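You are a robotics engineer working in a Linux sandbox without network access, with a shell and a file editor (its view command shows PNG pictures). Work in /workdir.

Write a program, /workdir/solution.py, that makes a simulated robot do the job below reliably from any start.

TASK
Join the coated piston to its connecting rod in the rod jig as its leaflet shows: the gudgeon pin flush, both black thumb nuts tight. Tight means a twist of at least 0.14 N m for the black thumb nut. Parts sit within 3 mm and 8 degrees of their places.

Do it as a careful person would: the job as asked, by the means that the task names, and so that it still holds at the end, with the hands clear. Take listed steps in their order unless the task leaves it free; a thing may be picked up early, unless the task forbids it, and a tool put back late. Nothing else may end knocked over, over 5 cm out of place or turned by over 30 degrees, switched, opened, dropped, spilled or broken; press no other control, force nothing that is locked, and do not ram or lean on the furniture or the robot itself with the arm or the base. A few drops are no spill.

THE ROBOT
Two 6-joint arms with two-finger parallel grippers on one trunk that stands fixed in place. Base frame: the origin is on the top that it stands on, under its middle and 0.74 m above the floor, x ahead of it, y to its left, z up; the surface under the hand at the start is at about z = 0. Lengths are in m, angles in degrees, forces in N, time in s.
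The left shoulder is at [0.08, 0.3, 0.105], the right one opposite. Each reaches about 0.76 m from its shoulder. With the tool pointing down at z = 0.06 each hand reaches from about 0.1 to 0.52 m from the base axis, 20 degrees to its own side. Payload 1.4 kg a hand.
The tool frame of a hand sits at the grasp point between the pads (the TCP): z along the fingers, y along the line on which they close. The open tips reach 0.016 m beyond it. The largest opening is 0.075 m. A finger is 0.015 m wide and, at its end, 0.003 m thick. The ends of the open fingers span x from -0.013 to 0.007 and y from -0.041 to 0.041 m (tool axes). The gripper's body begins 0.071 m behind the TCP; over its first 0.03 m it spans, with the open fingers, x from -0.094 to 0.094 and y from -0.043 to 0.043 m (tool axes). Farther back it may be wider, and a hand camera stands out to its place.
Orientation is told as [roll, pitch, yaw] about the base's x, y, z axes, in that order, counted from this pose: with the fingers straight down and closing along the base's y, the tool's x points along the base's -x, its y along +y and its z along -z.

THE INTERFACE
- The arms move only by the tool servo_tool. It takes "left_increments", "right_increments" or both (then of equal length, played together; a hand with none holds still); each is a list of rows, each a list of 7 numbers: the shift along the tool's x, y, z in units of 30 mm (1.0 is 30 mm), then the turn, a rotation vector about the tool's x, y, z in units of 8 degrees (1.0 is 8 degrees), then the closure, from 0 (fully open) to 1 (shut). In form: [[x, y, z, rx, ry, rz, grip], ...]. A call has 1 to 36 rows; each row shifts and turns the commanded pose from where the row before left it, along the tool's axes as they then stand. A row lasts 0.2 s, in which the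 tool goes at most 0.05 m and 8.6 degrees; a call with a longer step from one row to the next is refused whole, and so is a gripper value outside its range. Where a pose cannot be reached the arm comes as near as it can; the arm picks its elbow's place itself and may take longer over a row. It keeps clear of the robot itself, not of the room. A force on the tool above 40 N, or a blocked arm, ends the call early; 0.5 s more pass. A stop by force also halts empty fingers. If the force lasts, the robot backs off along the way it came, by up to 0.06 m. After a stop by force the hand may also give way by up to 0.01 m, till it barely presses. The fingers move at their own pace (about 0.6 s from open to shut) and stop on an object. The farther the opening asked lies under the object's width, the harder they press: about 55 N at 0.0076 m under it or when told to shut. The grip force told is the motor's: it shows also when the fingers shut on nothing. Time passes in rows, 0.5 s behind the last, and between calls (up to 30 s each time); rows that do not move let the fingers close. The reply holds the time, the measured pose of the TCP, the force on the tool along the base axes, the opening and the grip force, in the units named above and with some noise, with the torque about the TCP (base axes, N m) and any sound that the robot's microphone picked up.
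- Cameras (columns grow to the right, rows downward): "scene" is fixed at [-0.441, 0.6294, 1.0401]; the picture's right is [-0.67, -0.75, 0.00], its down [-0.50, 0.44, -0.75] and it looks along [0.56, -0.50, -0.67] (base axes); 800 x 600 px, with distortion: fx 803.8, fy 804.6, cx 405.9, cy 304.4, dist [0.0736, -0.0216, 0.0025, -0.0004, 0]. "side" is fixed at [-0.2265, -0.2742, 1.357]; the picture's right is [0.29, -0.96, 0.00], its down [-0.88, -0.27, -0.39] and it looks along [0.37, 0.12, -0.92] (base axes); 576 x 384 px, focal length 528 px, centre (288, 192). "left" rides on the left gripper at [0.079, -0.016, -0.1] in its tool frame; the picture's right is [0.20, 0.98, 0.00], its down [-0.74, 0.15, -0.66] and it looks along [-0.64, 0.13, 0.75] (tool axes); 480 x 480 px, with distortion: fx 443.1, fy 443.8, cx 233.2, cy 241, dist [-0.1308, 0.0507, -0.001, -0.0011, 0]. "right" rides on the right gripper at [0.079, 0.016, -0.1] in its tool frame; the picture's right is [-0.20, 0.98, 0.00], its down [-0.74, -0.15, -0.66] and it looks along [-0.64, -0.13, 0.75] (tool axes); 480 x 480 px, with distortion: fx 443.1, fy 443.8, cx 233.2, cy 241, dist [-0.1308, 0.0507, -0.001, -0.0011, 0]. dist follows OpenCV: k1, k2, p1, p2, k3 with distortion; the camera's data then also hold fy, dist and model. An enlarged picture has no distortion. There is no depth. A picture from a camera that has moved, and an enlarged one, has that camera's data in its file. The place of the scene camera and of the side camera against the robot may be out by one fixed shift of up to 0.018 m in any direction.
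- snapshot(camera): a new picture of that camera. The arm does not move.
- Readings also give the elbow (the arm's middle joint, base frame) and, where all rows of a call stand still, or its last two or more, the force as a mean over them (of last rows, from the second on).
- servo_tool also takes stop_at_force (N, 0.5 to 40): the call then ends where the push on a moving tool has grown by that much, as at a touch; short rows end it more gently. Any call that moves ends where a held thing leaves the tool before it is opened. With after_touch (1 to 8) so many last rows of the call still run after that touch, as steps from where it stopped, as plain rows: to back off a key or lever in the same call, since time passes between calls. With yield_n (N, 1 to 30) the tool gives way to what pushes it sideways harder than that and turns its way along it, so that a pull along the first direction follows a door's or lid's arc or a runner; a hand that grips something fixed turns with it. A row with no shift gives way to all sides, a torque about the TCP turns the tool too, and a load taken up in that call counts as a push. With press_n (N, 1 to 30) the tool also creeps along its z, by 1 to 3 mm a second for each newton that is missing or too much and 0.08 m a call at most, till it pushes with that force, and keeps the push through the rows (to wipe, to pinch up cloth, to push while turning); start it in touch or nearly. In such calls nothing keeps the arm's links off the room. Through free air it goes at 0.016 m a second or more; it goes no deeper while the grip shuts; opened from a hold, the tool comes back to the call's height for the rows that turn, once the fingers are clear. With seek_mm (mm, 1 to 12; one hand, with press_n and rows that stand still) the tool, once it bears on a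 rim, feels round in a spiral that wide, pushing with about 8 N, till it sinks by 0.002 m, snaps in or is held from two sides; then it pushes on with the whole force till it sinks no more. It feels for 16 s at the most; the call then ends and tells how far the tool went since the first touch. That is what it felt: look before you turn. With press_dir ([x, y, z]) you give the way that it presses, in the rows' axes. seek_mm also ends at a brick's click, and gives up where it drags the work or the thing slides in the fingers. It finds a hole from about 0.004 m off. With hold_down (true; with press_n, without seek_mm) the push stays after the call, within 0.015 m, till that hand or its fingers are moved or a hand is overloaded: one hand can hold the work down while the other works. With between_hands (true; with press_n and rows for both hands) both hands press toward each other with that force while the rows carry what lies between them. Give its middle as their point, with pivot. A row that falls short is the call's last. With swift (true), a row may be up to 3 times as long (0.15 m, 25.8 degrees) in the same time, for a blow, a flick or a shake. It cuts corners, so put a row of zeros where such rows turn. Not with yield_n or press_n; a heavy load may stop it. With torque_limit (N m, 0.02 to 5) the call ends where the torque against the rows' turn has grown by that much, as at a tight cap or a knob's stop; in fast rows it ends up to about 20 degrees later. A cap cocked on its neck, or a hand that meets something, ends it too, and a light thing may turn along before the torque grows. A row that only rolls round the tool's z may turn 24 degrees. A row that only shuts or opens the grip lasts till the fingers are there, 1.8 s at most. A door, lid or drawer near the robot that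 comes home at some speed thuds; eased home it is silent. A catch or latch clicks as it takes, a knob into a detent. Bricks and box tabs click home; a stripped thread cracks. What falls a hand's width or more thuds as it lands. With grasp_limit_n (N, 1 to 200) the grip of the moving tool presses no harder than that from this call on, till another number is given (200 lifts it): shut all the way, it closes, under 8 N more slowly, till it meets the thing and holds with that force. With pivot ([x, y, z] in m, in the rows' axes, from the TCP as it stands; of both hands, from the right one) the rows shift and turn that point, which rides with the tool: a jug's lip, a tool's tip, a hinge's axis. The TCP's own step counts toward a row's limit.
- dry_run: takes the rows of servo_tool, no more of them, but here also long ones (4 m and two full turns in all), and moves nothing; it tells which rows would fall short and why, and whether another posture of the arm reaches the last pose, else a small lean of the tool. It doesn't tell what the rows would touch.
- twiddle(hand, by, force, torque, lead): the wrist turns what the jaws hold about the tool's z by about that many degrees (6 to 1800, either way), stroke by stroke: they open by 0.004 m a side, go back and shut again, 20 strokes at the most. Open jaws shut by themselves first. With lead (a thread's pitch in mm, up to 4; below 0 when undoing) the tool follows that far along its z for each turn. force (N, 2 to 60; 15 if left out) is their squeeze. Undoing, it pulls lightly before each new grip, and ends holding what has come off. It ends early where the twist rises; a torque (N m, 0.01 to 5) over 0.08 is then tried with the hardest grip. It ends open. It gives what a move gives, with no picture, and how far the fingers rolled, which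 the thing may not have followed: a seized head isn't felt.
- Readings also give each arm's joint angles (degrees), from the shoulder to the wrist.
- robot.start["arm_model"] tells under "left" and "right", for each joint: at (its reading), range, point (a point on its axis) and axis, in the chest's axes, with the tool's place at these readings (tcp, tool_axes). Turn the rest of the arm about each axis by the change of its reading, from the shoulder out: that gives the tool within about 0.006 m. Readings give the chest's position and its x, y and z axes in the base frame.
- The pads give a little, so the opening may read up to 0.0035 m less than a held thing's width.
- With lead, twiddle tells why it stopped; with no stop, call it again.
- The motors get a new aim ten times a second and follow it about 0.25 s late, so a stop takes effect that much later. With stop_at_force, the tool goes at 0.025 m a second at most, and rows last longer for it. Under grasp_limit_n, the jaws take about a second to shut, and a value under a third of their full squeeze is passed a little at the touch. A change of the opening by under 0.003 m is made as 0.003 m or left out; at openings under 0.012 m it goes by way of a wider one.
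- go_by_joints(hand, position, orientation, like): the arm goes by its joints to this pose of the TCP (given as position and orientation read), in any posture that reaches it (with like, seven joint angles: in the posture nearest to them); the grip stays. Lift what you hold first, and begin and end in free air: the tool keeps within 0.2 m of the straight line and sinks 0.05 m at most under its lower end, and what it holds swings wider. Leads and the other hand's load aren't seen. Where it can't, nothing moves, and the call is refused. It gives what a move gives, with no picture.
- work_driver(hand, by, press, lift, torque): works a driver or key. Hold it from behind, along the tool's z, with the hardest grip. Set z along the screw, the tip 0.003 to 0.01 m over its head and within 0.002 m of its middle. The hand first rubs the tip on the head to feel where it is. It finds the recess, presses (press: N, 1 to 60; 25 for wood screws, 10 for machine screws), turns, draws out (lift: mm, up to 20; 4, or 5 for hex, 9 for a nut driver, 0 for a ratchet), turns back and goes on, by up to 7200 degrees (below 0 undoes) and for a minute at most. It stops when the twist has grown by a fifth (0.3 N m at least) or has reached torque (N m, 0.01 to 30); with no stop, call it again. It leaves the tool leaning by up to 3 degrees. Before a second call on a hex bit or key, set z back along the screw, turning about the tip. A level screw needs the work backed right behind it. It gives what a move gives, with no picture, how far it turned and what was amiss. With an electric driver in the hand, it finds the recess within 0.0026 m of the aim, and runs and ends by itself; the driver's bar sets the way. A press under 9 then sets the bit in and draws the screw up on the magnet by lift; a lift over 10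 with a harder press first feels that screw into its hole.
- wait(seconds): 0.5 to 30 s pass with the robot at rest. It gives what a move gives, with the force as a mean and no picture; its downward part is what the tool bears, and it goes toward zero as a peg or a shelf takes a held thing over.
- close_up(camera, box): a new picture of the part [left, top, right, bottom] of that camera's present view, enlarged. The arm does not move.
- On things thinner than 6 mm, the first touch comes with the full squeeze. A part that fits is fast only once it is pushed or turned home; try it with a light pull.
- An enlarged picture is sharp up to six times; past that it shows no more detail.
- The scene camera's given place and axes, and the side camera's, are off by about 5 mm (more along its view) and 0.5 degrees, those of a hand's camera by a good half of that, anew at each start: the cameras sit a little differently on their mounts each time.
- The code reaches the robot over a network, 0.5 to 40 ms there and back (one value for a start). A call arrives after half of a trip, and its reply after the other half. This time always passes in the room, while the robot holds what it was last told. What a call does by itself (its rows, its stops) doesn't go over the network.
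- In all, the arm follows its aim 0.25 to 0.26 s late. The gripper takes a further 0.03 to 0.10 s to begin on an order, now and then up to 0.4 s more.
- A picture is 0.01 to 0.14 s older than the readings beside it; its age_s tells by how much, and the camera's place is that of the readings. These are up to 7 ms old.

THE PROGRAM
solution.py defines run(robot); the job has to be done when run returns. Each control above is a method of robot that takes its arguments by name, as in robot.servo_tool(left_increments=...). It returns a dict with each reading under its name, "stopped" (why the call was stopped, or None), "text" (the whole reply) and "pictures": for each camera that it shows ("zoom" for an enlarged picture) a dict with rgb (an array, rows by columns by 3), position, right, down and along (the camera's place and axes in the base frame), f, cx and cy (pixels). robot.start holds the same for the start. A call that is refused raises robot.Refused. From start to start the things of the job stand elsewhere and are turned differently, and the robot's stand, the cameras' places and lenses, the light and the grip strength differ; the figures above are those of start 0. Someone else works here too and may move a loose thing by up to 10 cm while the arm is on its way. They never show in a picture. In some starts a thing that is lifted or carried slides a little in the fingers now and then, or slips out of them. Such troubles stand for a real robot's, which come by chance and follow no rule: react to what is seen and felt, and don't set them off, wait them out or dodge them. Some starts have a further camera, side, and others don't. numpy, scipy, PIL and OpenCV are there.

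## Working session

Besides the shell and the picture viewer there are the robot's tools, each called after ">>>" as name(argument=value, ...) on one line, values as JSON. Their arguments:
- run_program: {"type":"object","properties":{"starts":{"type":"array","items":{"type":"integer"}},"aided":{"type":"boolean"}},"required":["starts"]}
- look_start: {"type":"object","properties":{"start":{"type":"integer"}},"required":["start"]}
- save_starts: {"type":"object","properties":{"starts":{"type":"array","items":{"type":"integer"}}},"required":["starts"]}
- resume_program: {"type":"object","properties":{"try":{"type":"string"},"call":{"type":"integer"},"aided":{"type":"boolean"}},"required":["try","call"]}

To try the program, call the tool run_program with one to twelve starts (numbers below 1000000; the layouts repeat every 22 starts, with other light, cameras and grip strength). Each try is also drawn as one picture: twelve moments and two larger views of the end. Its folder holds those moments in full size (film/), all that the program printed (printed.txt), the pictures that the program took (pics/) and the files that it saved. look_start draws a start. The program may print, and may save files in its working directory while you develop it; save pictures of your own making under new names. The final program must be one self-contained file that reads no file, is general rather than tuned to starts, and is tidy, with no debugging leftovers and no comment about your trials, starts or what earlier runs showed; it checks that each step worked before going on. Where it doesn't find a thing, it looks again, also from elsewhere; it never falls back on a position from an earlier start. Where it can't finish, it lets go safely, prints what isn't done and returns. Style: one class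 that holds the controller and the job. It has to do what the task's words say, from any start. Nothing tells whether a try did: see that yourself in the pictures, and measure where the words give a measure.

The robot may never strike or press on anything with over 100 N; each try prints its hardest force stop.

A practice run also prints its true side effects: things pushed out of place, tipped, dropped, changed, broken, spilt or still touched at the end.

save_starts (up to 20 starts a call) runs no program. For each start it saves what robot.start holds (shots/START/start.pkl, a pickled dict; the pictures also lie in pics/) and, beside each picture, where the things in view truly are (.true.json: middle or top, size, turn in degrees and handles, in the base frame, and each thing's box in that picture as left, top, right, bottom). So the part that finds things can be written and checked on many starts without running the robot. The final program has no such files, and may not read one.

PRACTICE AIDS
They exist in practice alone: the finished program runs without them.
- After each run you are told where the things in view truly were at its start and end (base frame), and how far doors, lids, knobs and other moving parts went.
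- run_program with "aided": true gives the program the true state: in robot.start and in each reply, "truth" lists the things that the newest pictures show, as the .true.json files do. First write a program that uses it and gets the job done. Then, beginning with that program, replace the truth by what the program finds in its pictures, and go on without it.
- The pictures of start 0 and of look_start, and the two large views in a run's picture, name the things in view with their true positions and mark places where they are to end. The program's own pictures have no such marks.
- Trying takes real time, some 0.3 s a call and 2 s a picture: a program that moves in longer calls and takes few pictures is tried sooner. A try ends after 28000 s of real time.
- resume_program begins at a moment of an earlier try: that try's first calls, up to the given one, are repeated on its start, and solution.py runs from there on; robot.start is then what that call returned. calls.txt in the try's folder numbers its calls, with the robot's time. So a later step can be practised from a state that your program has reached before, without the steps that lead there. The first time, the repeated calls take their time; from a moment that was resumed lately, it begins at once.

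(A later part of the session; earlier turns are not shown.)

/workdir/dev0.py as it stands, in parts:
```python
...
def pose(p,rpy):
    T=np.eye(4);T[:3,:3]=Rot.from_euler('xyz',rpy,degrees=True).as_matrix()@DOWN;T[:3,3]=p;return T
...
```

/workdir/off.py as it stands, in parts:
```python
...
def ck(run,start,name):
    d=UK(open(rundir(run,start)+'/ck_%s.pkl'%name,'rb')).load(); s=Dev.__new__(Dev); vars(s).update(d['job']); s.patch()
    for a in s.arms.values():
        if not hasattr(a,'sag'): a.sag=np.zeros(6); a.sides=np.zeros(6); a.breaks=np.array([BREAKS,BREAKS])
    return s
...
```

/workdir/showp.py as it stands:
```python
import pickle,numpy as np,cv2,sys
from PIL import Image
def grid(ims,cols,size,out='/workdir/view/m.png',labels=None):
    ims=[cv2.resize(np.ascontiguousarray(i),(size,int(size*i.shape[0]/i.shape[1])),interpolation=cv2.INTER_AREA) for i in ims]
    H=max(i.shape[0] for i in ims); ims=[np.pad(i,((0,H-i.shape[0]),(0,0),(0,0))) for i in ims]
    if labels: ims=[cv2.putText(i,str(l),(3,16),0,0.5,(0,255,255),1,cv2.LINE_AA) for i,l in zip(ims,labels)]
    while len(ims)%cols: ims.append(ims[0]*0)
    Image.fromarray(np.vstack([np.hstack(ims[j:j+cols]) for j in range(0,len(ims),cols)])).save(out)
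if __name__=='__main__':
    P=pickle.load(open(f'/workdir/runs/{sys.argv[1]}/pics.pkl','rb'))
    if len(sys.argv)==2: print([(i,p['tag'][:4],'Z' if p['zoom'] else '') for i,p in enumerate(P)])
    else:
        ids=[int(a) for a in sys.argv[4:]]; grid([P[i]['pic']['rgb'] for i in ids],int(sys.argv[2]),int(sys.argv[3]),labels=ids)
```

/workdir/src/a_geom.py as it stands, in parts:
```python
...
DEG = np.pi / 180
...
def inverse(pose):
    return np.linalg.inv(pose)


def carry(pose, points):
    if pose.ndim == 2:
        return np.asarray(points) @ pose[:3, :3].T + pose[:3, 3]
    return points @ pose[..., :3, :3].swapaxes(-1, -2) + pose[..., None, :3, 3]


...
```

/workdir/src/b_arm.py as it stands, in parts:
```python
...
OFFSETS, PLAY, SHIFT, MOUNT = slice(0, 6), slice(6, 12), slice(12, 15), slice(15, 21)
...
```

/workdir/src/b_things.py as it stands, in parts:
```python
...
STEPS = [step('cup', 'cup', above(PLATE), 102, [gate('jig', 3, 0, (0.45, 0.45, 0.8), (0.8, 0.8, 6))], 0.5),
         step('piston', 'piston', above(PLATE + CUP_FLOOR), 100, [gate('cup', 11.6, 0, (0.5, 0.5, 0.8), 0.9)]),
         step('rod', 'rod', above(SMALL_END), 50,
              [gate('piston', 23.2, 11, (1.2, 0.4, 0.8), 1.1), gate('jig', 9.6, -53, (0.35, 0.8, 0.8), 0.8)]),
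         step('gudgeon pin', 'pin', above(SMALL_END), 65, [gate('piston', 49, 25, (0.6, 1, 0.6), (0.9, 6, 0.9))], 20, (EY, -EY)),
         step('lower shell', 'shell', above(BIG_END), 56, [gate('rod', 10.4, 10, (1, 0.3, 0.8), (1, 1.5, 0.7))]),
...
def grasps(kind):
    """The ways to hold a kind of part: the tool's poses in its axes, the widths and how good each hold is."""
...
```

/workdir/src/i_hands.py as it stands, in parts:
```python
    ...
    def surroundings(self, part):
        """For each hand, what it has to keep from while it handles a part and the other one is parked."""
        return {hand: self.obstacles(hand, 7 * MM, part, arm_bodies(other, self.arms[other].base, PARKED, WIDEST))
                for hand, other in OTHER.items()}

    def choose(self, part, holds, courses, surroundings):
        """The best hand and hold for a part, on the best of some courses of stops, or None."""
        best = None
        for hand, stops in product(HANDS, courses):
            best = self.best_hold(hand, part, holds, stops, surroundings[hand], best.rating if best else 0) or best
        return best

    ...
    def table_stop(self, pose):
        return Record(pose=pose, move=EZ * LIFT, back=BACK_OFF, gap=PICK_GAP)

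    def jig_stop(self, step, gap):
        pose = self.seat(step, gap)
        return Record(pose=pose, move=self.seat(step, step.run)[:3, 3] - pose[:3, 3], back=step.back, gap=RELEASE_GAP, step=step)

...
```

```bash
cd /workdir && L=runs/025_start5/log.txt; sed -n '494,503p;516,612p' $L | cut -c1-1100 | sed 's/right_//g' | grep -v "^  grip" | awk '{if ($0 ~ /TWIDDLE|time_s/) print; else print substr($0,1,130)}' | head -90
```

```text
STEP cap True 
     cup         [ 0.02  0.23  0.01 |-0.01  0.01 -0.02]
     piston      [-0.66  0.57 -0.40 |-0.06 -0.05 -0.53]
     rod         [-1.09  0.45 -0.93 |-0.37  1.39 -0.07]
     gudgeon pin [ 0.00  0.09  0.00 |-0.03 -0.00 -0.01]
     lower shell [ 0.65  0.85 -1.56 |-1.13  0.86 -0.00]
     journal     [ 0.85  0.41 -2.44 |-0.63  0.10 -0.24]
     upper shell [ 1.06  0.37 -1.95 |-0.90  0.87 -0.52]
     cap         [ 0.96  0.60 -1.55 |-0.14  1.84 -1.16]
CHECKPOINT cap call 830 t 1095.1 cpu 151
  #315 r [-0.49  2.57 20.48 |-0.37 -0.38  0.53]  jig 69/363 0.0 cup 70/38 3.0 pis 60/252 1.8 rod 58/110 1.8 she 51/27 0.9 spo 81/1
  #316 l [-0.48  2.56 20.50 |-0.36 -0.37  0.54]  rod 73/53 5.1 spo 66/33 2.1 she 70/43 1.8 cap 71/158 3.9 !nut* 44/228 30.7
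  settle True 3 3.4 -> [ 0.09 -0.14  0.07 | 1.29 -0.09 -0.53] F [-1.2, -0.2, -0.9]
  #317 r [-0.02  0.05 18.40 |-1.33  0.04  0.53]  jig 71/384 0.3 cup 71/42 0.4 pis 62/249 0.2 rod 57/94 0.4 she 42/22 0.6 spo 74/10
  #318 l [-0.01  0.05 18.39 |-1.33  0.04  0.53]  rod 68/61 1.2 spo 69/53 0.7 she 71/53 1.0 cap 69/190 1.6 !nut* 34/168 31.0
 watcher True az 111 el 6 d 271
  #319 r [ 0.07  0.10 18.48 |-1.35 -0.00  0.47]  jig 72/381 0.0 cup 71/44 0.5 pis 63/255 0.2 rod 61/100 0.4 she 48/28 0.7 spo 75/1
  #320 l [-3.02  0.15 22.61 |-0.75 -0.17  0.15]  rod 66/78 1.6 she 78/34 2.7 cap 64/232 3.8 nut 60/85 5.5
  settle True 1 3.0 -> [ 0.27 -0.81  0.48 | 0.68  0.80 -0.23] F [-2.6, -0.7, -3.4]
  #321 r [ 0.02  0.73 22.22 |-0.67 -0.85  0.16]  jig 72/358 0.6 cup 71/37 0.4 pis 62/228 0.2 rod 55/108 0.6 she 50/23 1.1 spo 81/1
  #322 l [-0.14  0.75 22.41 |-0.54 -0.79  0.31]  rod 68/60 0.7 cap 68/202 1.1 nut 55/94 0.7
  #323 r [ 2.44 -0.30 15.24 |-0.07  0.11 -0.57]  jig 71/392 0.6 cup 73/46 0.6 pis 62/253 0.6 rod 59/116 0.2 !she 35/21 0.8 spo 77/
  #324 l [ 2.33 -0.24 15.15 | 0.28  0.34 -0.51]  rod 59/93 0.8 !spo 31/21 1.2 she 81/53 1.9 cap 64/245 1.2 nut 50/112 1.5
  settle True 1 2.4 -> [ 0.01 -0.09  0.04 |-0.43 -0.93  0.52] F [-4.3, -0.3, -3.2]
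  #325 r [ 0.04  0.05 15.46 | 0.45  0.86 -0.52]  jig 70/411 0.3 cup 72/69 1.2 pis 64/283 0.3 rod 54/103 0.2 !she 41/16 1.7 spo 76/
  #326 l [-0.04  0.02 15.42 | 0.37  1.01 -0.47]  rod 66/91 0.2 she 80/46 3.5 cap 64/239 0.8 nut 52/117 1.7
  settle True 2 3.1 -> [-0.07  0.19  0.24 |-0.05 -1.91  0.52] F [-1.0, -0.7, -1.8]
  #327 r [ 0.33 -0.13 11.81 | 0.05  1.96 -0.50]  jig 69/443 0.6 cup 70/78 0.5 pis 64/312 0.2 rod 58/88 0.7 she 59/17 1.7 spo 76/91
  #328 l [ 0.21 -0.17 11.84 |-0.03  1.98 -0.47]  rod 59/108 0.8 spo 56/73 3.8 she 81/58 0.5 cap 66/240 0.4 nut 53/114 1.8
  settle True 6 3.2 -> [-0.23  0.02  0.39 |-0.25 -2.02  1.39] F [-2.4, -0.7, -2.3]
  #329 r [ 0.23  0.01  8.49 | 0.31  2.06 -1.35]  jig 70/458 0.6 cup 70/77 0.3 pis 64/314 0.3 rod 55/100 1.4 spo 69/86 0.4 she 65/4
  #330 l [ 0.13  0.02  8.40 | 0.46  2.16 -1.24]  rod 55/120 0.6 spo 45/101 11.0 she 81/63 1.6 cap 65/250 0.6 nut 54/116 0.7
  settle False 6 3.3 -> [ 0.46  0.54  0.05 |-0.27 -2.00  1.30] F [-3.4, -0.1, -3.8]
  #331 r [-0.71 -0.57  5.26 | 0.15  0.34 -1.83]  jig 69/514 0.5 cup 69/85 0.4 pis 63/315 0.3 rod 53/128 2.0 spo 67/67 0.5 she 61/2
  #332 l [-0.30 -0.41  5.20 | 0.36 -0.05 -1.70]  jig 54/76 2.3 rod 56/123 0.4 spo 47/105 1.6 she 81/63 0.5 cap 62/260 0.1 nut 52/1
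joints [18.1, 11.5, 0.0, 85.6, 82.9, 88.8, 2.4] tips 1.0
TWIDDLE {'stopped': None, 'time_s': 1279.2, 'position': [0.295, -0.2102, 0.1469], 'orientation': [-3.3, 1.9, -107.1], 'force': [-3.4, -0.3, 7.3], 'mean force': [-2.91, -0.6, 5.86], 'moment': [-0.11, -0.1, -0.04], 'grip_width': 0.0745, 'grasp_force': 0.1, 'joint angles': [9.8, -7.8, 0.0, 107.3, 82.6, 86.8, 116.8], 'fingers rolled': 102.0, 'strokes': 4} moved [-27.82 -4.24 -8.34 |-1.71  1.70 -122.71]
time_s: 1279.2 | left_position: [0.2783, -0.075, 0.1847] | left_orientation: [-61.1, -40.8, -22.6] | left_force: [-0.7, -0.3, 0.0] | left_mean force: [-0.13, 0.22, -0.36] | left_moment: [-0.01, -0.1, 0.0] | left_grip_width: 0.0672 | left_grasp_force: 0.0 | left_joint angles: [42.3, 3.9, 0.0, 112.5, 5.3, 44.1, 21.4] | left_elbow: [0.0877, 0.275, 0.368] | position: [0.295, -0.2102, 0.1469] | orientation: [-3.3, 1.9, -107.1] | force: [-3.4, -0.3, 7.3] | mean force: [-2.91, -0.6, 5.86] | moment: [-0.11, -0.1, -0.04] | grip_width: 0.0745 | grasp_force: 0.1 | joint angles: [9.8, -7.8, 0.0, 107.3, 82.6, 86.8, 116.8] | elbow: [0.044, -0.3031, 0.3672] | chest position: [-0.0001, 0.0001, 0.1052] | chest axes: [[1.0, 0.0, 0.0001], [0.0, 1.0, 0.0], [-0.0001, 0.0, 1.0]] | fingers rolled: 102.0 | strokes: 4
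  #333 l [ 0.33 -0.06  4.38 | 0.37  0.39  0.11]  jig 56/94 2.6 rod 59/118 1.5 she 67/15 0.3 spo 51/122 3.2 she 45/7 0.2 cap 58/281
  #334 r [ 0.31 -0.45  4.30 | 0.50 -0.16  0.33]  jig 68/244 3.4 pis 65/75 2.7 rod 63/76 0.9 spo 59/125 2.9 she 69/114 2.7 cap 68/2
  #335 l [ 0.27 -0.47  4.38 | 0.58 -0.19  0.40]  jig 58/77 1.2 rod 57/112 0.7 spo 53/113 1.7 she 80/88 2.1 cap 57/274 0.7 nut 62/2
  #336 r [ 0.26 -0.44  4.39 | 0.53 -0.25  0.46]  jig 66/233 0.1 pis 62/67 1.1 rod 52/61 1.6 spo 55/111 0.2 she 69/93 1.2 cap 65/20
  settle True 3 2.8 -> [-0.26 -0.33  0.21 |-0.17  0.36  0.37] F [3.1, -0.8, 0.9]
TWIDDLE {'stopped': 'the grip shut on nothing', 'time_s': 1296.6, 'position': [0.3302, -0.204, 0.1549], 'orientation': [0.9, -1.4, 17.0], 'force': [0.2, 0.8, -0.3], 'mean force': [4.54, 0.52, 2.21], 'moment': [-0.02, -0.04, -0.04], 'grip_width': 0.0, 'grasp_force': 24.9, 'joint angles': [18.7, 12.0, 0.0, 84.3, 82.4, 89.1, 1.8], 'fingers rolled': 0.0, 'strokes': 0} moved [ 5.61  2.34 -1.19 | 0.65 -1.28 -0.13]
  #337 l [-2.59 -1.98  1.99 |-0.16 -3.40  0.50]  jig 47/85 2.2 !rod 29/190 1.9 spo 52/116 1.8 !she 0/0 0.0 cap 59/336 4.3 nut* 72/
  #338 r [-2.86 -0.86  0.83 | 0.15 -3.37 -1.30]  jig 70/604 2.2 cup 64/70 1.5 pis 57/316 3.1 spo 77/114 2.8 she 69/39 2.8 cap 61/1
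  #339 l [-1.08 -0.03  2.87 |-0.35 -2.86 -0.02]  jig 51/107 1.4 rod 46/67 3.4 spo 52/117 1.5 she 77/128 2.2 cap 59/312 0.5 nut 69/
  #340 r [-1.07 -0.03  2.87 |-0.33 -2.76 -0.42]  jig 68/628 0.1 cup 65/93 0.3 pis 60/310 0.6 spo 83/122 0.6 she 75/60 1.3 cap 66/1
  settle True 1 3.6 -> [ 0.19  0.33  0.43 |-0.07  0.38  0.12] F [0.2, 0.6, -1.2]
TWIDDLE {'stopped': 'the arm has no room for the strokes', 'time_s': 1383.5, 'position': [0.314, -0.2082, 0.1504], 'orientation': [3.0, 3.9, -107.1], 'force': [2.9, 0.0, 3.6], 'mean force': [3.5, 0.02, 3.57], 'moment': [-0.05, 0.03, 0.03], 'grip_width': 0.0178, 'grasp_force': 31.6, 'joint angles': [10.3, -9.6, 0.0, 108.4, 76.6, 87.9, 117.6], 'fingers rolled': 117.0, 'strokes': 5} moved [-5.58 -2.14 -7.42 | 6.87 -0.99 -124.05]
  #341 l [ 0.01  0.39  3.67 | 0.31 -1.86  0.14]  jig 54/137 1.4 rod 61/59 2.0 spo 53/121 0.9 she 60/20 0.8 cap 60/288 2.0 nut 55/1
  #342 r [ 0.06  0.10  3.65 | 0.37 -1.79  0.25]  jig 64/226 3.9 pis 64/56 4.1 spo 61/117 2.8 she 76/105 3.3 cap 68/202 2.2 nut 71/
  #343 l [ 0.14  0.08  3.75 | 0.30 -1.61  0.38]  jig 50/90 0.7 rod 59/91 2.2 spo 51/114 4.3 she 80/70 0.5 cap 58/284 0.1 nut 62/16
  #344 r [ 0.11  0.12  3.76 | 0.32 -1.64  0.44]  jig 65/205 0.4 spo 60/108 0.2 she 76/97 0.5 cap 70/189 0.4 nut 71/213 0.6
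  settle True 2 2.1 -> [-0.19  0.39 -0.46 |-0.19  0.35  0.53] F [0.0, 0.4, -0.6]
TWIDDLE {'stopped': 'the arm has no room for the strokes', 'time_s': 1426.6, 'position': [0.3159, -0.2049, 0.1516], 'orientation': [0.6, 1.2, -88.3], 'force': [5.2, 1.2, 1.1], 'moment': [-0.06, 0.03, 0.05], 'grip_width': 0.0182, 'grasp_force': 15.2, 'joint angles': [10.6, -2.7, 0.0, 101.4, 80.5, 88.9, 98.8], 'fingers rolled': 123.0, 'strokes': 5} moved [-3.66  2.13 -6.89 | 1.87 -0.04 -104.05]
  #345 l [ 0.01 -0.19  3.56 | 0.25 -1.37  0.80]  jig 54/115 1.7 rod 62/74 0.8 she 63/41 2.0 spo 52/125 1.7 she 69/32 0.5 cap 58/30
  #346 r [ 0.21 -0.46  3.60 | 0.41 -0.93  0.30]  jig 69/213 2.2 pis 66/57 1.7 rod 63/80 3.0 spo 66/143 2.5 she 79/57 0.8 cap 67/17
  #347 l [ 0.19 -0.47  3.52 | 0.37 -0.95  0.47]  jig 53/92 0.9 rod 59/91 1.2 spo 51/111 1.9 she 80/66 1.4 cap 60/286 0.3 nut 62/17
  #348 r [ 0.17 -0.48  3.53 | 0.42 -0.98  0.51]  jig 66/205 0.2 rod 61/65 0.4 spo 63/126 0.4 she 77/76 0.9 cap 68/175 0.2 nut 75/2
  settle True 4 1.3 -> [-0.16  0.03  0.26 |-0.16  0.44  0.54] F [2.0, 1.3, 0.7]
TWIDDLE {'stopped': 'the arm has no room for the strokes', 'time_s': 1484.5, 'position': [0.3173, -0.2049, 0.1525], 'orientation': [0.1, 2.1, -106.5], 'force': [1.2, -0.2, 1.7], 'moment': [-0.05, 0.0, -0.01], 'grip_width': 0.0182, 'grasp_force': 17.1, 'joint angles': [11.0, -5.5, 0.0, 103.9, 80.5, 88.1, 117.5], 'fingers rolled': 118.0, 'strokes': 5} moved [-3.28  1.73 -6.13 | 3.09  0.56 -122.58]
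  #349 l [ 0.14 -0.55  3.32 | 0.78 -0.75  0.15]  jig 58/113 0.3 rod 62/73 0.9 she 63/37 1.0 spo 53/121 0.9 she 80/71 0.9 cap 59/29
  #350 r [ 0.25 -0.80  3.30 | 0.77 -0.67  0.17]  jig 65/186 3.3 spo 59/110 1.8 she 77/104 2.3 cap 71/191 1.5 nut 72/201 1.3
  #351 l [ 0.24 -0.63  3.32 | 0.66 -0.63  0.20]  jig 54/96 1.2 rod 59/92 1.0 spo 52/111 1.7 she 80/67 0.1 cap 61/286 0.0 nut 60/14
  #352 r [ 0.25 -0.67  3.32 | 0.65 -0.66  0.10]  jig 66/175 0.6 spo 58/99 0.4 she 77/93 0.6 cap 70/192 0.2 nut 73/209 0.4
  settle True 1 2.2 -> [-0.22 -0.39  0.04 |-0.09  0.34  0.51] F [3.8, 0.4, 2.3]
TWIDDLE {'stopped': None, 'time_s': 1563.4, 'position': [0.3255, -0.2029, 0.1448], 'orientation': [3.3, 2.9, -99.2], 'force': [3.6, 0.6, 4.1], 'mean force': [3.45, 1.24, 3.91], 'moment': [-0.09, -0.04, 0.07], 'grip_width': 0.0745, 'grasp_force': 0.2, 'joint angles': [10.7, -5.5, 0.0, 106.0, 75.4, 88.3, 110.1], 'fingers rolled': 128.0, 'strokes': 5} moved [ 4.81  3.13 -13.50 | 6.36 -1.40 -115.34]
  #353 l [ 0.44 -0.33  3.62 |-0.11 -0.11  0.49]  jig 55/149 2.1 rod 62/79 1.3 she 69/47 1.1 spo 59/135 10.2 she 80/74 0.6 cap 60/2
  #354 r [ 0.55 -0.47  3.53 | 0.25  0.01  0.32]  jig 69/175 2.9 spo 49/106 1.3 she 78/95 0.7 cap 66/212 0.7 nut 73/241 1.1
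  #355 l [ 0.54 -0.62  3.50 | 0.33 -0.05  0.55]  jig 54/90 2.1 rod 57/98 0.9 she 62/31 1.0 spo 59/110 2.9 she 79/69 0.3 cap 61/281
  #356 r [ 0.56 -0.66  3.49 | 0.32 -0.04  0.53]  jig 65/175 0.0 spo 49/99 0.6 she 75/97 0.3 cap 66/205 0.3 nut 72/243 0.1
  settle True 3 1.5 -> [ 0.19 -0.04 -0.23 |-0.02  0.08  0.23] F [3.9, -0.2, 2.8]
TWIDDLE {'stopped': 'the arm has no room for the strokes', 'time_s': 1608.2, 'position': [0.3168, -0.2038, 0.154], 'orientation': [-0.4, 0.6, -86.0], 'force': [4.6, 1.7, 2.7], 'moment': [-0.12, -0.02, 0.08], 'grip_width': 0.0182, 'grasp_force': 13.4, 'joint angles': [11.0, -1.0, 0.0, 99.1, 82.2, 89.4, 97.0], 'fingers rolled': 122.0, 'strokes': 5} moved [-3.82  4.37 -4.10 | 0.57 -0.43 -101.88]
  #357 l [ 0.85 -1.40  2.91 | 0.60 -0.09  0.88]  jig 54/106 0.6 rod 60/114 0.6 she 67/36 0.8 spo 58/97 2.1 she 80/73 0.9 cap 59/30
  #358 r [ 0.52 -0.61  3.02 | 0.22 -0.09  0.87]  jig 68/204 1.3 pis 65/41 0.9 rod 59/81 0.8 spo 67/143 2.7 she 76/115 0.9 cap 71/1
  #359 l [ 0.53 -0.60  3.11 | 0.31 -0.09  1.18]  jig 56/92 1.1 rod 57/99 0.8 she 60/10 0.7 spo 61/105 3.3 she 79/68 2.3 cap 61/288
  #360 r [ 0.52 -0.58  3.11 | 0.31 -0.08  1.26]  jig 67/205 0.1 pis 64/38 0.4 rod 63/57 0.2 spo 66/142 0.4 she 78/74 0.3 cap 72/18
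  settle True 4 2.5 -> [ 0.46 -0.04  0.55 | 0.05 -0.01  0.52] F [2.4, 0.3, 0.4]
TWIDDLE {'stopped': 'the arm has no room for the strokes', 'time_s': 1665.4, 'position': [0.3171, -0.2076, 0.1527], 'orientation': [-0.2, 1.8, -107.0], 'force': [2.8, 1.3, 3.5], 'moment': [-0.04, 0.07, -0.05], 'grip_width': 0.0189, 'grasp_force': 15.3, 'joint angles': [10.4, -5.3, 0.0, 103.7, 81.0, 88.3, 117.4], 'fingers rolled': 111.0, 'strokes': 5} moved [-3.25 -1.57 -5.00 | 1.88 -0.06 -123.08]
  #361 l [ 0.35 -0.33  2.84 | 0.45  0.27  0.45]  jig 56/113 0.6 rod 62/82 0.6 she 76/33 0.8 spo 75/72 2.6 she 64/24 0.5 cap 58/299
  #362 r [ 0.48 -0.71  2.82 | 0.50  0.07  0.57]  jig 68/192 3.9 spo 60/110 1.9 she 76/101 3.2 cap 70/196 1.4 nut 74/219 1.9
  #363 l [ 0.48 -0.65  2.86 | 0.42  0.10  0.55]  jig 55/93 0.9 rod 56/99 0.9 spo 48/122 3.4 she 73/42 0.4 cap 61/294 0.1 nut 60/15
  #364 r [ 0.47 -0.65  2.86 | 0.43  0.08  0.57]  jig 67/186 0.5 spo 56/107 0.4 she 75/89 0.5 cap 70/191 0.1 nut 75/218 0.2
  settle True 5 1.2 -> [ 0.12  0.10 -0.38 | 0.09  0.08  0.33] F [-0.4, -1.0, -0.9]
TWIDDLE {'stopped': 'the arm has no room for the strokes', 'time_s': 1709.4, 'position': [0.3148, -0.2063, 0.153], 'orientation': [0.0, 0.9, -101.1], 'force': [1.6, -0.1, 1.0], 'moment': [-0.12, -0.09, 0.09], 'grip_width': 0.0192, 'grasp_force': 15.6, 'joint angles': [11.0, -4.6, 0.0, 102.8, 81.4, 89.2, 112.2], 'fingers rolled': 119.0, 'strokes': 5} moved [-5.90  0.23 -5.68 | 1.61 -0.93 -117.52]
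  #365 l [ 0.89 -2.56  2.40 | 1.25 -0.08  0.08]  jig 54/115 1.2 rod 55/128 2.4 she 60/54 3.0 spo 52/85 5.2 she 57/16 1.6 cap 58/32
  #366 r [ 0.03 -0.47  2.83 | 0.92 -0.26 -0.24]  jig 69/178 1.3 rod 55/70 3.0 spo 61/103 1.2 she 73/107 0.8 cap 70/198 0.7 nut 74/
  #367 l [ 0.01 -0.50  2.84 | 1.00 -0.26 -0.26]  jig 56/92 0.9 rod 55/115 0.5 she 59/43 3.5 spo 60/122 3.5 she 79/70 1.5 cap 59/31
  #368 r [-0.05 -0.48  2.88 | 0.95 -0.29 -0.22]  jig 66/189 0.3 rod 58/44 0.7 spo 60/107 0.3 she 77/84 0.6 cap 72/182 0.3 nut 73/2
```

```bash
cd /workdir && for s in 7 0; do echo == $s; awk '/PICK cup/,/TROUBLE/' runs/025_start$s/log.txt | cut -c1-175 | head -24; done; echo; grep -A14 REGROUP runs/025_start7/log.txt | cut -c1-150 | head -30
```

```text
== 7
PICK cup cup right 17.8 at [265.99  59.55   0.06] tilts [14, 15] tcp [-2.67  0.   21.95] z [ 0.26  0.   -0.97] x [-0.97  0.   -0.26] way [0. 0. 1.] cpu 22
  grip right 69.2 -> 69.1 0.0
  #35 r   cup 67/499 10.3
  settle True 1 2.3 -> [-0.82 -0.75  0.12 |-0.38  0.12 -0.22] F [1.4, 0.0, -0.1]
  #36 r   cup 65/508 2.6
  settle True 1 3.4 -> [ 0.19  0.17 -0.00 |-0.09 -0.23 -0.08] F [0.9, 0.5, 0.3]
  #37 r   cup 67/491 2.3
  settle True 2 1.1 -> [-0.15 -0.40 -0.40 |-0.15 -0.12 -0.36] F [1.2, 0.5, 0.3]
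  grip right 0.0 -> 57.2 12.0
  #38 r   cup 68/475 0.9
  #39 r [-3.29 -1.06 99.76 |-0.32 -2.89 -0.16]  jig 70/544 0.5 cup 71/499 3.5
 watcher True az 70 el 21 d 265
  #40 r [-3.09 -0.92 100.24 |-0.27 -2.95 -0.42]  jig 72/540 0.0 cup 72/490 0.4
  #41 l [-5.27 -0.64 102.39 |-0.45 -2.75 -0.47]  jig 71/322 3.6 cup 68/117 11.3
  settle True 3 5.5 -> [ 0.96  0.45  0.13 |-0.23  0.29  1.51] F [1.5, -0.3, 0.4]
  #42 r [-0.44 -0.86 102.34 | 0.23 -0.40 -1.69]  jig 74/526 0.5 cup 71/473 0.1
  #43 l [-0.60 -0.84 102.57 | 0.05 -0.32 -1.58]  jig 69/292 0.3 cup 74/104 1.6
  #44 r [ 0.07  0.20 71.66 |-0.11  0.07 -0.13]  jig 67/627 0.3 cup 67/425 0.1
  #45 l [-0.13  0.23 71.89 |-0.07  0.14 -0.34]  jig 68/617 0.3 cup 58/207 1.7
  #46 r [-0.38 -0.12 40.96 |-0.18  0.47 -0.04]  jig 69/719 0.7 cup 66/250 1.2
  #47 l [-0.57 -0.13 41.07 |-0.47  0.44 -0.01]  jig 71/978 0.1 cup 66/236 5.6
  #48 r [-0.60 -0.34 16.91 |-0.04 -0.18 -0.02]  jig 65/647 0.8 cup 67/141 1.1
  #49 l [-0.66 -0.34 17.08 |-0.00 -0.26 -0.12]  jig 68/885 0.4 cup 67/246 1.2
  #50 r [-0.87 -0.99  9.27 |-0.36  0.24 -0.02]  jig 71/506 0.5 cup 67/135 0.4
== 0
PICK cup cup right 17.8 at [303.28  71.58   0.14] tilts [14, 15] tcp [-2.67  0.   21.95] z [ 0.26  0.   -0.97] x [-0.97  0.   -0.26] way [0. 0. 1.] cpu 20
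  grip right 69.2 -> 69.0 0.1
  #30 r   cup 73/506 11.6
  settle True 2 8.1 -> [-0.68 -0.63  1.07 |-0.11 -0.13  0.25] F [-2.4, -5.2, -0.4]
  #31 r   cup 70/499 4.7
  settle True 1 1.0 -> [ 0.19  0.76 -0.36 | 0.30 -0.19  0.02] F [-1.8, -2.9, -0.6]
  #32 r   cup 71/495 2.1
  settle True 9 0.9 -> [ 0.02 -0.07  0.13 |-0.17  0.16 -0.40] F [0.4, 1.6, 0.0]
  grip right 0.0 -> 57.0 13.4
  #33 r   cup 73/474 1.2
  #34 r [-1.60 -0.94 101.92 | 0.17  0.23  0.23]  jig 74/497 0.7 cup 75/479 0.8
 watcher True az 71 el 28 d 294
  #35 r [-1.33 -0.75 102.29 | 0.19  0.16  0.16]  jig 72/489 0.1 cup 74/470 0.0
  #36 l [-3.36 -0.51 104.13 | 0.11  0.34  0.01]  jig 65/408 4.5 cup 66/107 3.5
  settle True 5 3.4 -> [-0.06 -0.02 -0.47 |-0.15  0.44 -0.37] F [-3.3, -2.0, -4.0]
  #37 r [ 0.20 -0.11 104.60 | 0.10 -0.48  0.34]  jig 74/483 0.3 cup 75/461 0.1
  #38 l [-0.07 -0.04 104.73 |-0.08 -0.45  1.06]  jig 65/389 0.2 cup 66/126 4.1
  #39 r [-0.50 -0.11 74.30 |-0.04  0.04  0.24]  jig 72/717 0.7 cup 73/417 0.4
  #40 l [-0.29 -0.15 74.06 |-0.25  0.06  0.06]  jig 67/725 0.4 cup 70/199 1.5
  #41 r [-0.06 -0.24 44.45 | 0.00  0.51 -0.00]  jig 72/959 0.9 cup 71/232 1.1
  #42 l [-0.09 -0.24 44.47 |-0.06  0.49  0.04]  jig 71/1000 0.2 cup 65/243 4.5
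  #43 r [ 0.45 -1.00 19.47 |-0.07  0.14 -0.18]  jig 72/920 1.1 cup 71/139 1.0
  #44 l [ 0.37 -0.98 19.38 | 0.00  0.41 -0.19]  jig 71/842 0.1 cup 67/252 0.7
  #45 r [ 0.20  0.12 11.48 | 0.03  0.17  0.08]  jig 76/778 0.4 cup 71/151 0.2

REGROUP cup
  #56 r [-12.64 113.82 21.94 |-0.45  0.05  0.43]  jig 59/156 10.9 cup 71/471 1.8
  settle False 8 4.6 -> [ 1.02  0.65 -1.46 |-1.15  0.86  0.05] F [-2.9, -5.5, -1.5]
  grip right 65.2 -> 65.8 0.1
  #57 r   jig 53/175 2.3 cup 70/523 3.1
regrouped; missing []
TROUBLE no way was found to take the cup
REGROUP cup
regrouped; missing []
TROUBLE no way was found to take the cup
STEP cup False 
CHECKPOINT cup call 133 t 289.6 cpu 162
```

```bash
cd /workdir && for s in 1 9; do echo == $s; awk '/PICK cup/,/regrouped/' runs/025_start$s/log.txt | cut -c1-135 | grep -v "grip" | awk 'NR<2 || (NR>10 && NR<34) || /TROUBLE|REGR|regr/'; done
```

```text
== 1
PICK cup cup right 17.8 at [103.58 108.99   0.19] tilts [14, 15] tcp [-2.67  0.   21.95] z [ 0.26  0.   -0.97] x [-0.97  0.   -0.26] wa
  #34 r [ 0.76 -2.42 102.41 | 0.37 -0.39 -0.32]  jig 78/479 0.1 cup 75/478 0.0
  #35 l [-0.71 -2.22 103.81 | 0.41 -0.30 -0.32]  jig 68/320 4.0 cup 71/92 10.5
  #36 r [-0.32 -0.07 73.97 | 0.10  0.05 -0.07]  jig 72/700 0.7 cup 73/423 0.1
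  #37 l [-0.44 -0.07 74.07 |-0.05  0.11 -0.42]  jig 67/603 0.6 cup 58/259 2.9
  #38 r [-1.95 -1.38 41.95 |-0.39  0.56  0.04]  jig 70/760 1.2 cup 71/188 1.1
  #39 l [-2.50 -1.32 42.35 |-0.46  0.35 -0.23]  jig 71/1023 0.4 cup 65/235 5.1
  #40 r [ 0.51 -0.35 18.70 | 0.08  0.03 -0.21]  jig 72/573 1.8 cup 70/144 0.5
  #41 l [ 0.81 -0.39 18.48 |-0.13 -0.06 -0.16]  jig 69/963 0.7 cup 62/251 3.5
  #42 r [ 0.40 -0.83 11.78 | 0.00 -0.22 -0.11]  jig 74/514 0.5 cup 67/139 0.1
  #43 l [ 0.34 -0.87 11.99 |-0.15 -0.04 -0.27]  jig 67/888 0.1 cup 64/250 0.7
  settle True 1 4.1 -> [ 0.62  0.31 -0.20 | 0.31 -0.45  1.69] F [-1.9, -1.4, -0.9]
  #44 r [-0.30 -0.24  8.17 |-0.23  0.43 -1.67]  jig 76/785 0.4 cup 71/159 0.1
  #45 l [-0.34 -0.25  8.44 |-0.08  0.52 -1.77]  jig 66/861 0.2 cup 66/246 0.9
 watcher True az 79 el 23 d 285
  #46 r [-0.26 -0.18  8.54 |-0.05  0.51 -1.77]  jig 75/787 0.0 cup 71/160 0.0
  #47 l [-0.35 -0.17  8.59 | 0.07  0.44 -1.72]  jig 68/844 2.4 cup 69/250 0.4
 thread jig 3.0
  settle True 3 4.1 -> [-0.54  0.47  0.06 | 0.37 -0.67  1.53] F [0.0, 0.9, 0.1]
  #48 r [ 0.19 -0.41  4.37 |-0.50  0.15 -1.44]  jig 74/777 0.3 cup 68/160 0.7
  #49 l [ 0.23 -0.42  4.32 |-0.63 -0.11 -1.32]  jig 66/827 0.2 cup 61/246 0.3
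  settle False 6 3.8 -> [-0.17 -0.06 -1.28 | 0.58 -0.20  2.44] F [-1.2, -1.5, -0.9]
  #50 r [ 0.34  0.28  2.41 |-0.76 -0.81 -2.40]  jig 72/749 0.4 cup 57/152 1.1
  #51 l [ 0.31  0.30  2.60 |-0.80 -1.48 -2.35]  jig 66/814 0.3 cup 55/196 2.3
TROUBLE the cup did not go in
REGROUP cup
regrouped; missing []
== 9
PICK cup cup right 17.8 at [166.8  -55.17   0.02] tilts [14, 15] tcp [-2.67  0.   21.95] z [ 0.26  0.   -0.97] x [-0.97  0.   -0.26] wa
  #30 r [ 2.10 -1.20 103.90 | 0.37 -0.05  0.20]  jig 73/525 0.1 cup 73/474 0.1
  #31 l [-0.60 -0.86 106.31 | 0.32 -0.01  0.14]  jig 71/403 3.4 cup 65/71 9.5
  #32 r [-1.35  0.86 76.69 |-0.02  0.13  0.45]  jig 68/699 0.8 cup 72/424 0.4
  #33 l [-1.42  0.87 76.85 | 0.05  0.21 -0.52]  jig 69/670 0.4 cup 59/217 6.6
  #34 r [-0.04 -0.02 46.67 | 0.04  0.34 -0.26]  jig 69/977 0.8 cup 68/252 1.4
  #35 l [-0.07  0.02 46.90 | 0.22  0.41 -0.26]  jig 70/1106 0.6 cup 63/222 3.1
  #36 r [-0.33  0.76 17.76 | 0.07  0.37 -0.03]  jig 71/855 0.9 cup 68/158 1.1
  #37 l [ 0.06  0.72 17.71 | 0.19  0.31 -0.38]  jig 67/934 0.4 cup 59/231 1.7
  #38 r [-0.46  1.01  9.99 | 0.06  0.09  0.04]  jig 71/790 0.7 cup 69/169 0.4
  #39 l [-0.43  1.04 10.13 | 0.44  0.00 -0.29]  jig 70/909 0.3 cup 62/234 1.8
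  settle True 1 2.9 -> [ 0.23  0.53 -0.07 | 0.14 -0.18  0.41] F [-0.4, 0.5, -0.6]
  #40 r [-0.38 -0.34  7.43 |-0.12  0.23 -0.34]  jig 72/781 0.3 cup 70/155 0.3
  #41 l [-0.49 -0.32  7.50 | 0.10  0.18 -0.65]  jig 66/900 0.1 cup 61/226 0.3
 watcher True az 78 el 21 d 265
  #42 r [-0.49 -0.29  7.67 | 0.11  0.20 -0.64]  jig 71/781 0.1 cup 70/154 0.1
  #43 l [-0.40 -0.32  7.72 | 0.15  0.08 -0.77]  jig 65/848 1.7 cup 63/232 1.5
 thread jig 3.0
  settle True 3 3.3 -> [-0.16 -0.03  0.31 | 0.24 -0.20  0.71] F [0.8, 0.2, -0.3]
  #44 r [ 0.08 -0.39  4.00 |-0.26  0.23 -0.85]  jig 70/756 0.5 cup 71/156 0.1
  #45 l [ 0.20 -0.39  3.90 |-0.14  0.10 -0.78]  jig 64/830 0.1 cup 59/233 0.7
  settle False 6 3.4 -> [ 0.18 -0.51 -1.93 | 0.03 -0.16  3.90] F [-0.5, -1.6, 1.0]
  #46 r [ 0.07  0.27  2.70 |-0.12  0.26 -3.95]  jig 65/719 0.4 cup 68/184 1.0
  #47 l [ 0.37  0.29  2.53 | 0.34 -0.17 -3.97]  jig 66/769 0.1 cup 61/228 1.9
TROUBLE the cup did not go in
REGROUP cup
regrouped; missing []
```

```bash
cd /workdir && for s in 9; do echo == $s; awk '/PICK cup/,/regrouped/' runs/025_start$s/log.txt | cut -c1-110 | grep -v "grip" | awk 'NR>33' | grep -v " r \[" | head -50; done; cat > t54.py <<'EOF'
from off import *
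for start in (7,1):
    j=ck(25,start,'cup'); p=j.parts[0]
    print(list(j.room),p.pose[:3,3]*1e3,p.pose[:3,2],[a.load for a in j.arms.values()])
    ways=STEPS[0]; S=j.surroundings(p); H=grasps('cup')
    print(j.choose(p,H,[[j.table_stop(p.pose)]],S) is not None, j.choose(p,H,[[j.jig_stop(ways[0],ways[0].drop)]],S) is not None)
    for q in j.parts: print('  ',q.kind,(inverse(j.jig.pose)@q.pose)[:3,3]*1e3)
    print({h:(a.errors[OFFSETS]/DEG,a.errors[SHIFT]*1e3) for h,a in j.arms.items()})
EOF
python t54.py
```

```text
== 9
  settle True 7 2.9 -> [ 0.17  0.13 -0.29 |-0.45  0.23  0.51] F [2.2, 2.1, 0.8]
  #49 l [ 0.41  0.44  4.81 | 0.43 -0.22 -0.37]  jig 63/839 0.0 cup 62/232 2.2
  settle False 6 4.2 -> [ 0.46  0.40 -2.01 |-0.18 -0.18  1.06] F [0.5, -0.9, -2.3]
  #51 l [ 0.44  0.33  3.17 | 0.86 -3.22 -0.70]  jig 62/832 0.0 cup 62/219 0.8
  settle False 16 2.3 -> [ 0.28 -0.59 -0.66 |-0.49  1.93 -8.34] F [1.7, 0.4, -0.9]
  #53 l [ 0.49  1.26  5.13 | 0.32 -2.29  8.21]  jig 64/826 0.3 cup 61/213 2.2
  settle False 16 4.6 -> [-0.16  0.48 -0.07 |-0.31 -0.07 -2.68] F [0.4, 1.5, 1.6]
  #55 l [ 1.10  0.33  4.13 |-0.24  0.03  3.64]  jig 63/841 0.1 cup* 69/234 1.8
  settle True 7 2.0 -> [-0.11 -0.11  0.37 | 0.03 -0.09 -2.18] F [-2.3, -0.2, -0.6]
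  #57 l [ 0.83  0.68  4.13 |-0.11  0.18  1.91]  jig 62/841 0.1 cup 69/229 1.2
  settle False 6 3.7 -> [ 0.47 -0.41 -3.35 | 0.28 -0.47 -0.64] F [-4.1, -1.8, 0.7]
  #59 l [ 0.27  0.96  4.30 |-0.54  0.41  0.47]  jig 61/845 0.0 cup 69/228 0.4
  settle True 7 1.9 -> [-0.12 -0.12  0.11 |-0.03 -0.29  1.89] F [-1.0, 0.3, -1.4]
  #61 l [-0.78 -0.40  4.28 |-0.09  0.14 -1.59]  jig 62/840 0.1 cup 64/231 0.8
  settle False 6 3.8 -> [ 0.20 -0.78 -3.46 | 0.22 -0.19  1.49] F [4.5, 2.5, 3.6]
  #63 l [-0.58 -0.37  4.35 |-0.30  0.15 -1.50]  jig 62/841 0.1 cup 64/228 0.3
  settle True 3 1.5 -> [-0.27  0.05 -0.13 | 0.02 -0.06  1.24] F [0.0, 0.8, 0.1]
  #65 l [ 0.53 -0.41  4.24 |-0.05  0.07 -1.23]  jig 61/840 0.0 cup 64/229 0.3
  settle False 6 3.7 -> [ 0.68 -0.16 -3.32 | 0.23 -0.32  1.17] F [-2.5, -1.0, 1.1]
  #67 l [ 0.10 -0.59  4.49 |-0.42  0.55 -1.25]  jig 41/842 0.2 cup 66/233 0.4
  settle True 11 0.9 -> [-0.04 -0.35 -0.30 | 0.16 -0.25  0.79] F [-1.7, -1.1, -0.1]
  #69 l [ 1.16 -0.54  4.06 |-0.35  0.10 -0.64]  jig 64/836 0.8 cup 65/232 0.5
  settle False 6 3.5 -> [-0.43 -0.20 -3.43 | 0.36 -0.25  0.74] F [0.1, -0.8, 0.7]
  #71 l [ 0.87 -0.64  4.20 |-0.62  0.00 -0.66]  jig 64/841 0.1 cup 64/235 0.2
  settle False 16 2.1 -> [ 0.80 -0.20  0.03 |-0.12 -0.74  0.95] F [0.4, -0.8, -0.3]
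  #73 l [-1.21  1.20  4.53 |-0.01  0.70 -0.76]  jig 63/831 0.0 cup 65/236 0.4
  settle True 9 0.9 -> [-0.13 -0.31  0.10 | 0.25 -0.42  0.72] F [-0.5, -0.6, -1.1]
  #75 l [-0.65  1.07  4.53 |-0.23  0.47 -0.72]  jig 64/838 0.3 cup 65/238 0.2
  settle False 6 4.0 -> [-0.82 -0.71 -3.53 | 0.24  0.14  0.48] F [0.5, 0.1, 2.5]
  #77 l [ 0.09  1.48  4.18 | 0.28 -0.45 -0.31]  jig 65/837 0.0 cup 67/231 0.4
  settle True 6 1.2 -> [ 0.11 -0.18  0.07 |-0.09  0.25 -1.32] F [0.2, -0.1, -0.3]
  #79 l [-0.71  0.70  4.20 |-0.02 -0.12  1.41]  jig 65/833 0.0 cup 64/234 0.2
  settle False 6 3.7 -> [ 1.05  0.26 -3.99 | 0.52 -0.50 -1.47] F [-2.9, -3.5, -2.4]
  #81 l [-2.13  0.98  4.79 |-0.27  0.05  2.65]  jig 65/836 0.1 cup* 65/234 1.3
  settle False 16 2.1 -> [-0.40  0.54 -0.46 | 0.04 -0.23 -1.76] F [-1.8, 0.2, 0.1]
  #83 l [-0.25 -0.19  4.65 |-0.16  0.44  1.73]  jig 65/841 0.0 cup* 65/233 1.8
  settle False 16 1.4 -> [-1.18 -0.92  0.04 |-0.54 -0.06  1.70] F [-0.1, 0.8, 0.0]
  #85 l [ 1.02  1.44  4.65 | 0.37 -0.05 -1.63]  jig 64/829 0.1 cup 64/231 1.0
  settle True 2 2.1 -> [-0.05  0.28 -0.29 |-0.19 -0.35  2.47] F [-0.5, 0.1, -0.9]
  #87 l [-0.86  0.77  4.69 | 0.12  0.48 -2.39]  jig 65/836 0.2 cup 63/233 0.2
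  settle False 6 4.3 -> [ 0.12 -0.24 -3.69 |-0.06 -0.61  2.38] F [-1.0, 0.0, 1.9]
  #89 l [-0.71  0.68  4.71 |-0.11  0.61 -2.19]  jig 64/830 0.0 cup 64/235 0.3
  settle False 16 2.5 -> [-1.19 -0.17 -0.43 |-0.23  0.13  2.14] F [-0.8, -0.6, -0.7]
  #91 l [ 2.46  1.58  5.07 | 0.53 -0.06 -2.05]  jig 63/833 0.0 cup 50/232 2.0
  settle True 10 1.7 -> [-0.21  0.21 -0.26 | 0.13  0.09  2.90] F [0.5, 0.4, 0.3]
  #93 l [ 1.64  1.05  4.41 |-0.04 -0.28 -2.84]  jig 63/830 0.0 cup 66/233 2.0
  settle False 6 4.1 -> [-0.18  0.57 -3.91 | 0.34 -0.11  3.01] F [-2.1, -2.9, 0.8]
  #95 l [ 1.38  1.13  4.70 |-0.17 -0.05 -2.96]  jig 64/828 0.0 cup 68/223 0.2
  settle False 16 4.0 -> [ 0.39  0.62 -0.53 | 0.91 -0.06 -0.59] F [-1.6, -2.1, -1.8]
  #97 l [-1.74 -2.57  4.99 |-0.94  0.02  0.52]  jig 65/847 0.0 cup 65/235 0.6
['furniture', 'leaflet', 'tray'] [263.53  55.6   13.81] [-0.  0. -1.] [None, None]
True True
   cup [-16.23 111.12  13.81]
   piston [-193.96  130.83    1.64]
   rod [ 17.68 261.67   7.75]
   shell [140.03 -59.65  19.87]
   shell [ 111.59 -149.      0.01]
   spool [  20.36 -301.86   16.62]
   cap [131.53  79.78   0.09]
   pin [  55.78 -195.55    8.27]
   nut [ 156.24 -215.8     0.04]
   nut [-117.09    2.24    0.08]
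{'left': (array([ 0.19,  0.44, -0.32,  2.94,  1.68,  0.07]), array([-9.4 ,  0.7 ,  1.46])), 'right': (array([-0.15,  0.1 ,  0.21,  3.36,  0.24, -1.5 ]), array([-1.74,  5.89, -0.03]))}
['furniture', 'leaflet', 'tray'] [104.95 111.04  14.24] [ 0.02  0.   -1.  ] [None, None]
True True
   cup [-176.44  173.96   14.24]
   piston [-69.58 261.44   0.27]
   rod [ 39.24 172.11   7.67]
   shell [ 100.14 -144.25    0.03]
   shell [-149.83   -1.8    19.86]
   spool [   1.73 -102.27   16.36]
   cap [117.02  -0.24   0.13]
   pin [  52.25 -208.36   10.06]
   nut [ 95.3  -52.46   0.05]
   nut [-152.66 -131.16    0.03]
{'left': (array([-0.21,  0.2 , -0.57,  4.71, -0.08,  0.83]), array([ 1.65, -1.89, -1.05])), 'right': (array([ 0.34, -0.04, -0.14,  1.1 , -1.64, -1.71]), array([-13.64,  -0.4 ,   0.86]))}
```

```bash
cd /workdir && ls runs/025_start4 runs/025_start3; find runs/025_start* -name "*.true.json" | wc -l; ls runs/025_start4/pics | tail -5; ls runs/025_start4/pics | wc -l; tail -3 runs/025_start4/calls.txt | cut -c1-200; tail -3 runs/025_start3/calls.txt | cut -c1-200; du -sh runs; df -h /workdir | tail -1
```

```text
runs/025_start3:
calls.txt
ck_cup.pkl
ck_piston.pkl
ck_rod.pkl
ck_survey.pkl
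film
film.png
log.txt
pics
printed.txt
pulses.pkl
solution.py
v

runs/025_start4:
calls.txt
ck_cup.pkl
ck_piston.pkl
ck_rod.pkl
ck_survey.pkl
film
film.png
log.txt
pics
printed.txt
pulses.pkl
solution.py
v
0
622_zoom.png
625_zoom.json
625_zoom.png
631_zoom.json
631_zoom.png
400
584 792.8 s servo_tool
585 797.1 s servo_tool
586 797.2 s close_up
757 948.6 s go_by_joints
758 953.0 s servo_tool
759 953.0 s close_up
2.3G	runs
/dev/vda        252G  3.9G   78G   5% /
```

View /workdir/runs/025_start4/film.png

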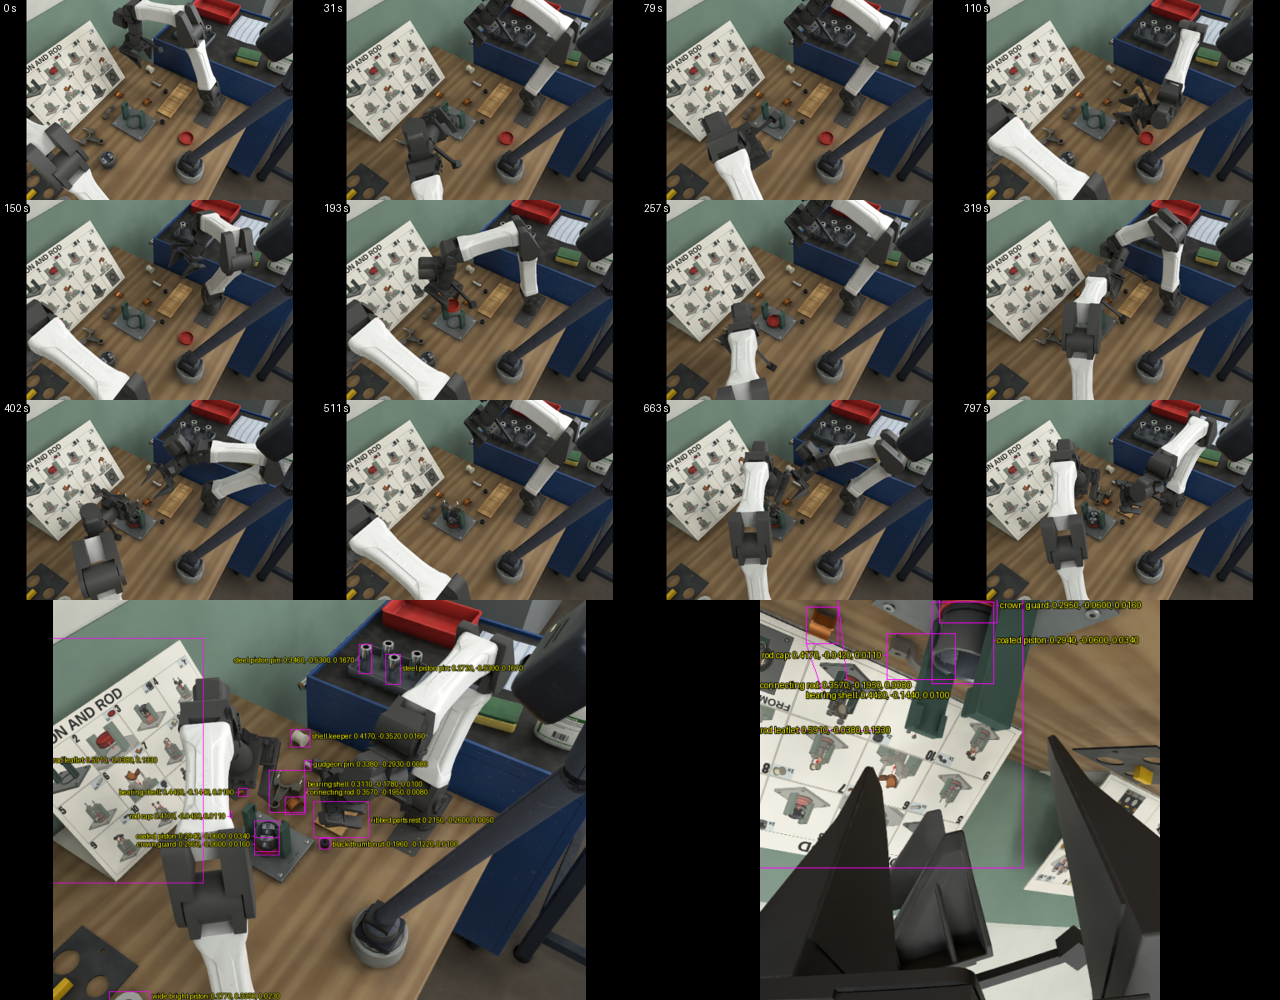

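```bash
cd /workdir && cat > t55.py <<'EOF'
from off import *
T={4:dict(cup=[(.295,-.06,.016)],piston=[(.294,-.06,.034)],pin=[(.338,-.293,.008)],shell=[(.442,-.144,.01),(.311,-.178,.01)],spool=[(.417,-.352,.016)],cap=[(.417,-.042,.011)],nut=[(.196,-.122,.01),(.276,-.273,.01)])}
for start in T:
    j=ck(25,start,'piston'); print('jig',j.jig.pose[:3,3]*1e3, {h:(a.errors[OFFSETS]/DEG,a.errors[SHIFT]*1e3) for h,a in j.arms.items()})
    for p in j.parts:
        if p.kind in T[start]:
            m=carry(p.pose,p.shape.middle); t=min(T[start][p.kind],key=lambda t:np.linalg.norm(m-t)); print(p.kind,np.array(t)*1e3,(m-t)*1e3)
EOF
python t55.py; grep -h "grip.*0.0 ->" runs/025_start5/log.txt runs/025_start6/log.txt | head -24
```

```text
jig [285.03 -48.37   0.  ] {'left': (array([-0.76, -0.06, -0.65,  1.99,  2.43,  3.62]), array([-5.58,  8.72, -0.14])), 'right': (array([-0.64, -0.15, -0.18, -0.81,  0.02, -0.61]), array([-18.53,  14.8 ,   0.84]))}
cup [295. -60.  16.] [-9.81 11.43  3.07]
piston [294. -60.  34.] [-8.98 10.85  3.26]
shell [ 442. -144.   10.] [-6.18  5.95 -0.04]
shell [ 311. -178.   10.] [-10.16   7.63   0.12]
spool [ 417. -352.   16.] [-17.14  11.51   0.54]
cap [417. -42.  11.] [-5.75  9.08  0.47]
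pin [ 338. -293.    8.] [-9.14  7.27  0.23]
nut [ 276. -273.   10.] [-9.77  7.28  0.01]
nut [ 196. -122.   10.] [-10.14   9.9    0.01]
  grip right 0.0 -> 55.6 11.6
  grip right 0.0 -> 51.4 25.6
  grip left 0.0 -> 60.2 49.1
  grip right 0.0 -> 15.0 38.1
  grip right 0.0 -> 20.6 16.4
  grip right 0.0 -> 30.1 15.5
  grip right 0.0 -> 20.6 9.9
  grip right 0.0 -> 15.4 37.0
  grip right 0.0 -> 15.4 36.3
  grip right 0.0 -> 17.8 16.6
  grip right 30.0 -> 30.4 0.3
  grip right 30.0 -> 30.1 0.1
  grip right 30.0 -> 30.1 0.1
  grip right 30.0 -> 30.1 0.1
  grip right 30.0 -> 30.1 0.0
  grip right 30.0 -> 30.4 0.6
  grip right 30.0 -> 30.1 0.1
  grip right 30.0 -> 29.7 0.1
  grip right 30.0 -> 30.4 0.0
  grip right 0.0 -> 18.5 16.6
  grip right 0.0 -> 18.9 15.9
  grip right 0.0 -> 56.4 14.3
  grip left 0.0 -> 51.5 28.3
  grip left 0.0 -> 60.3 45.5
```

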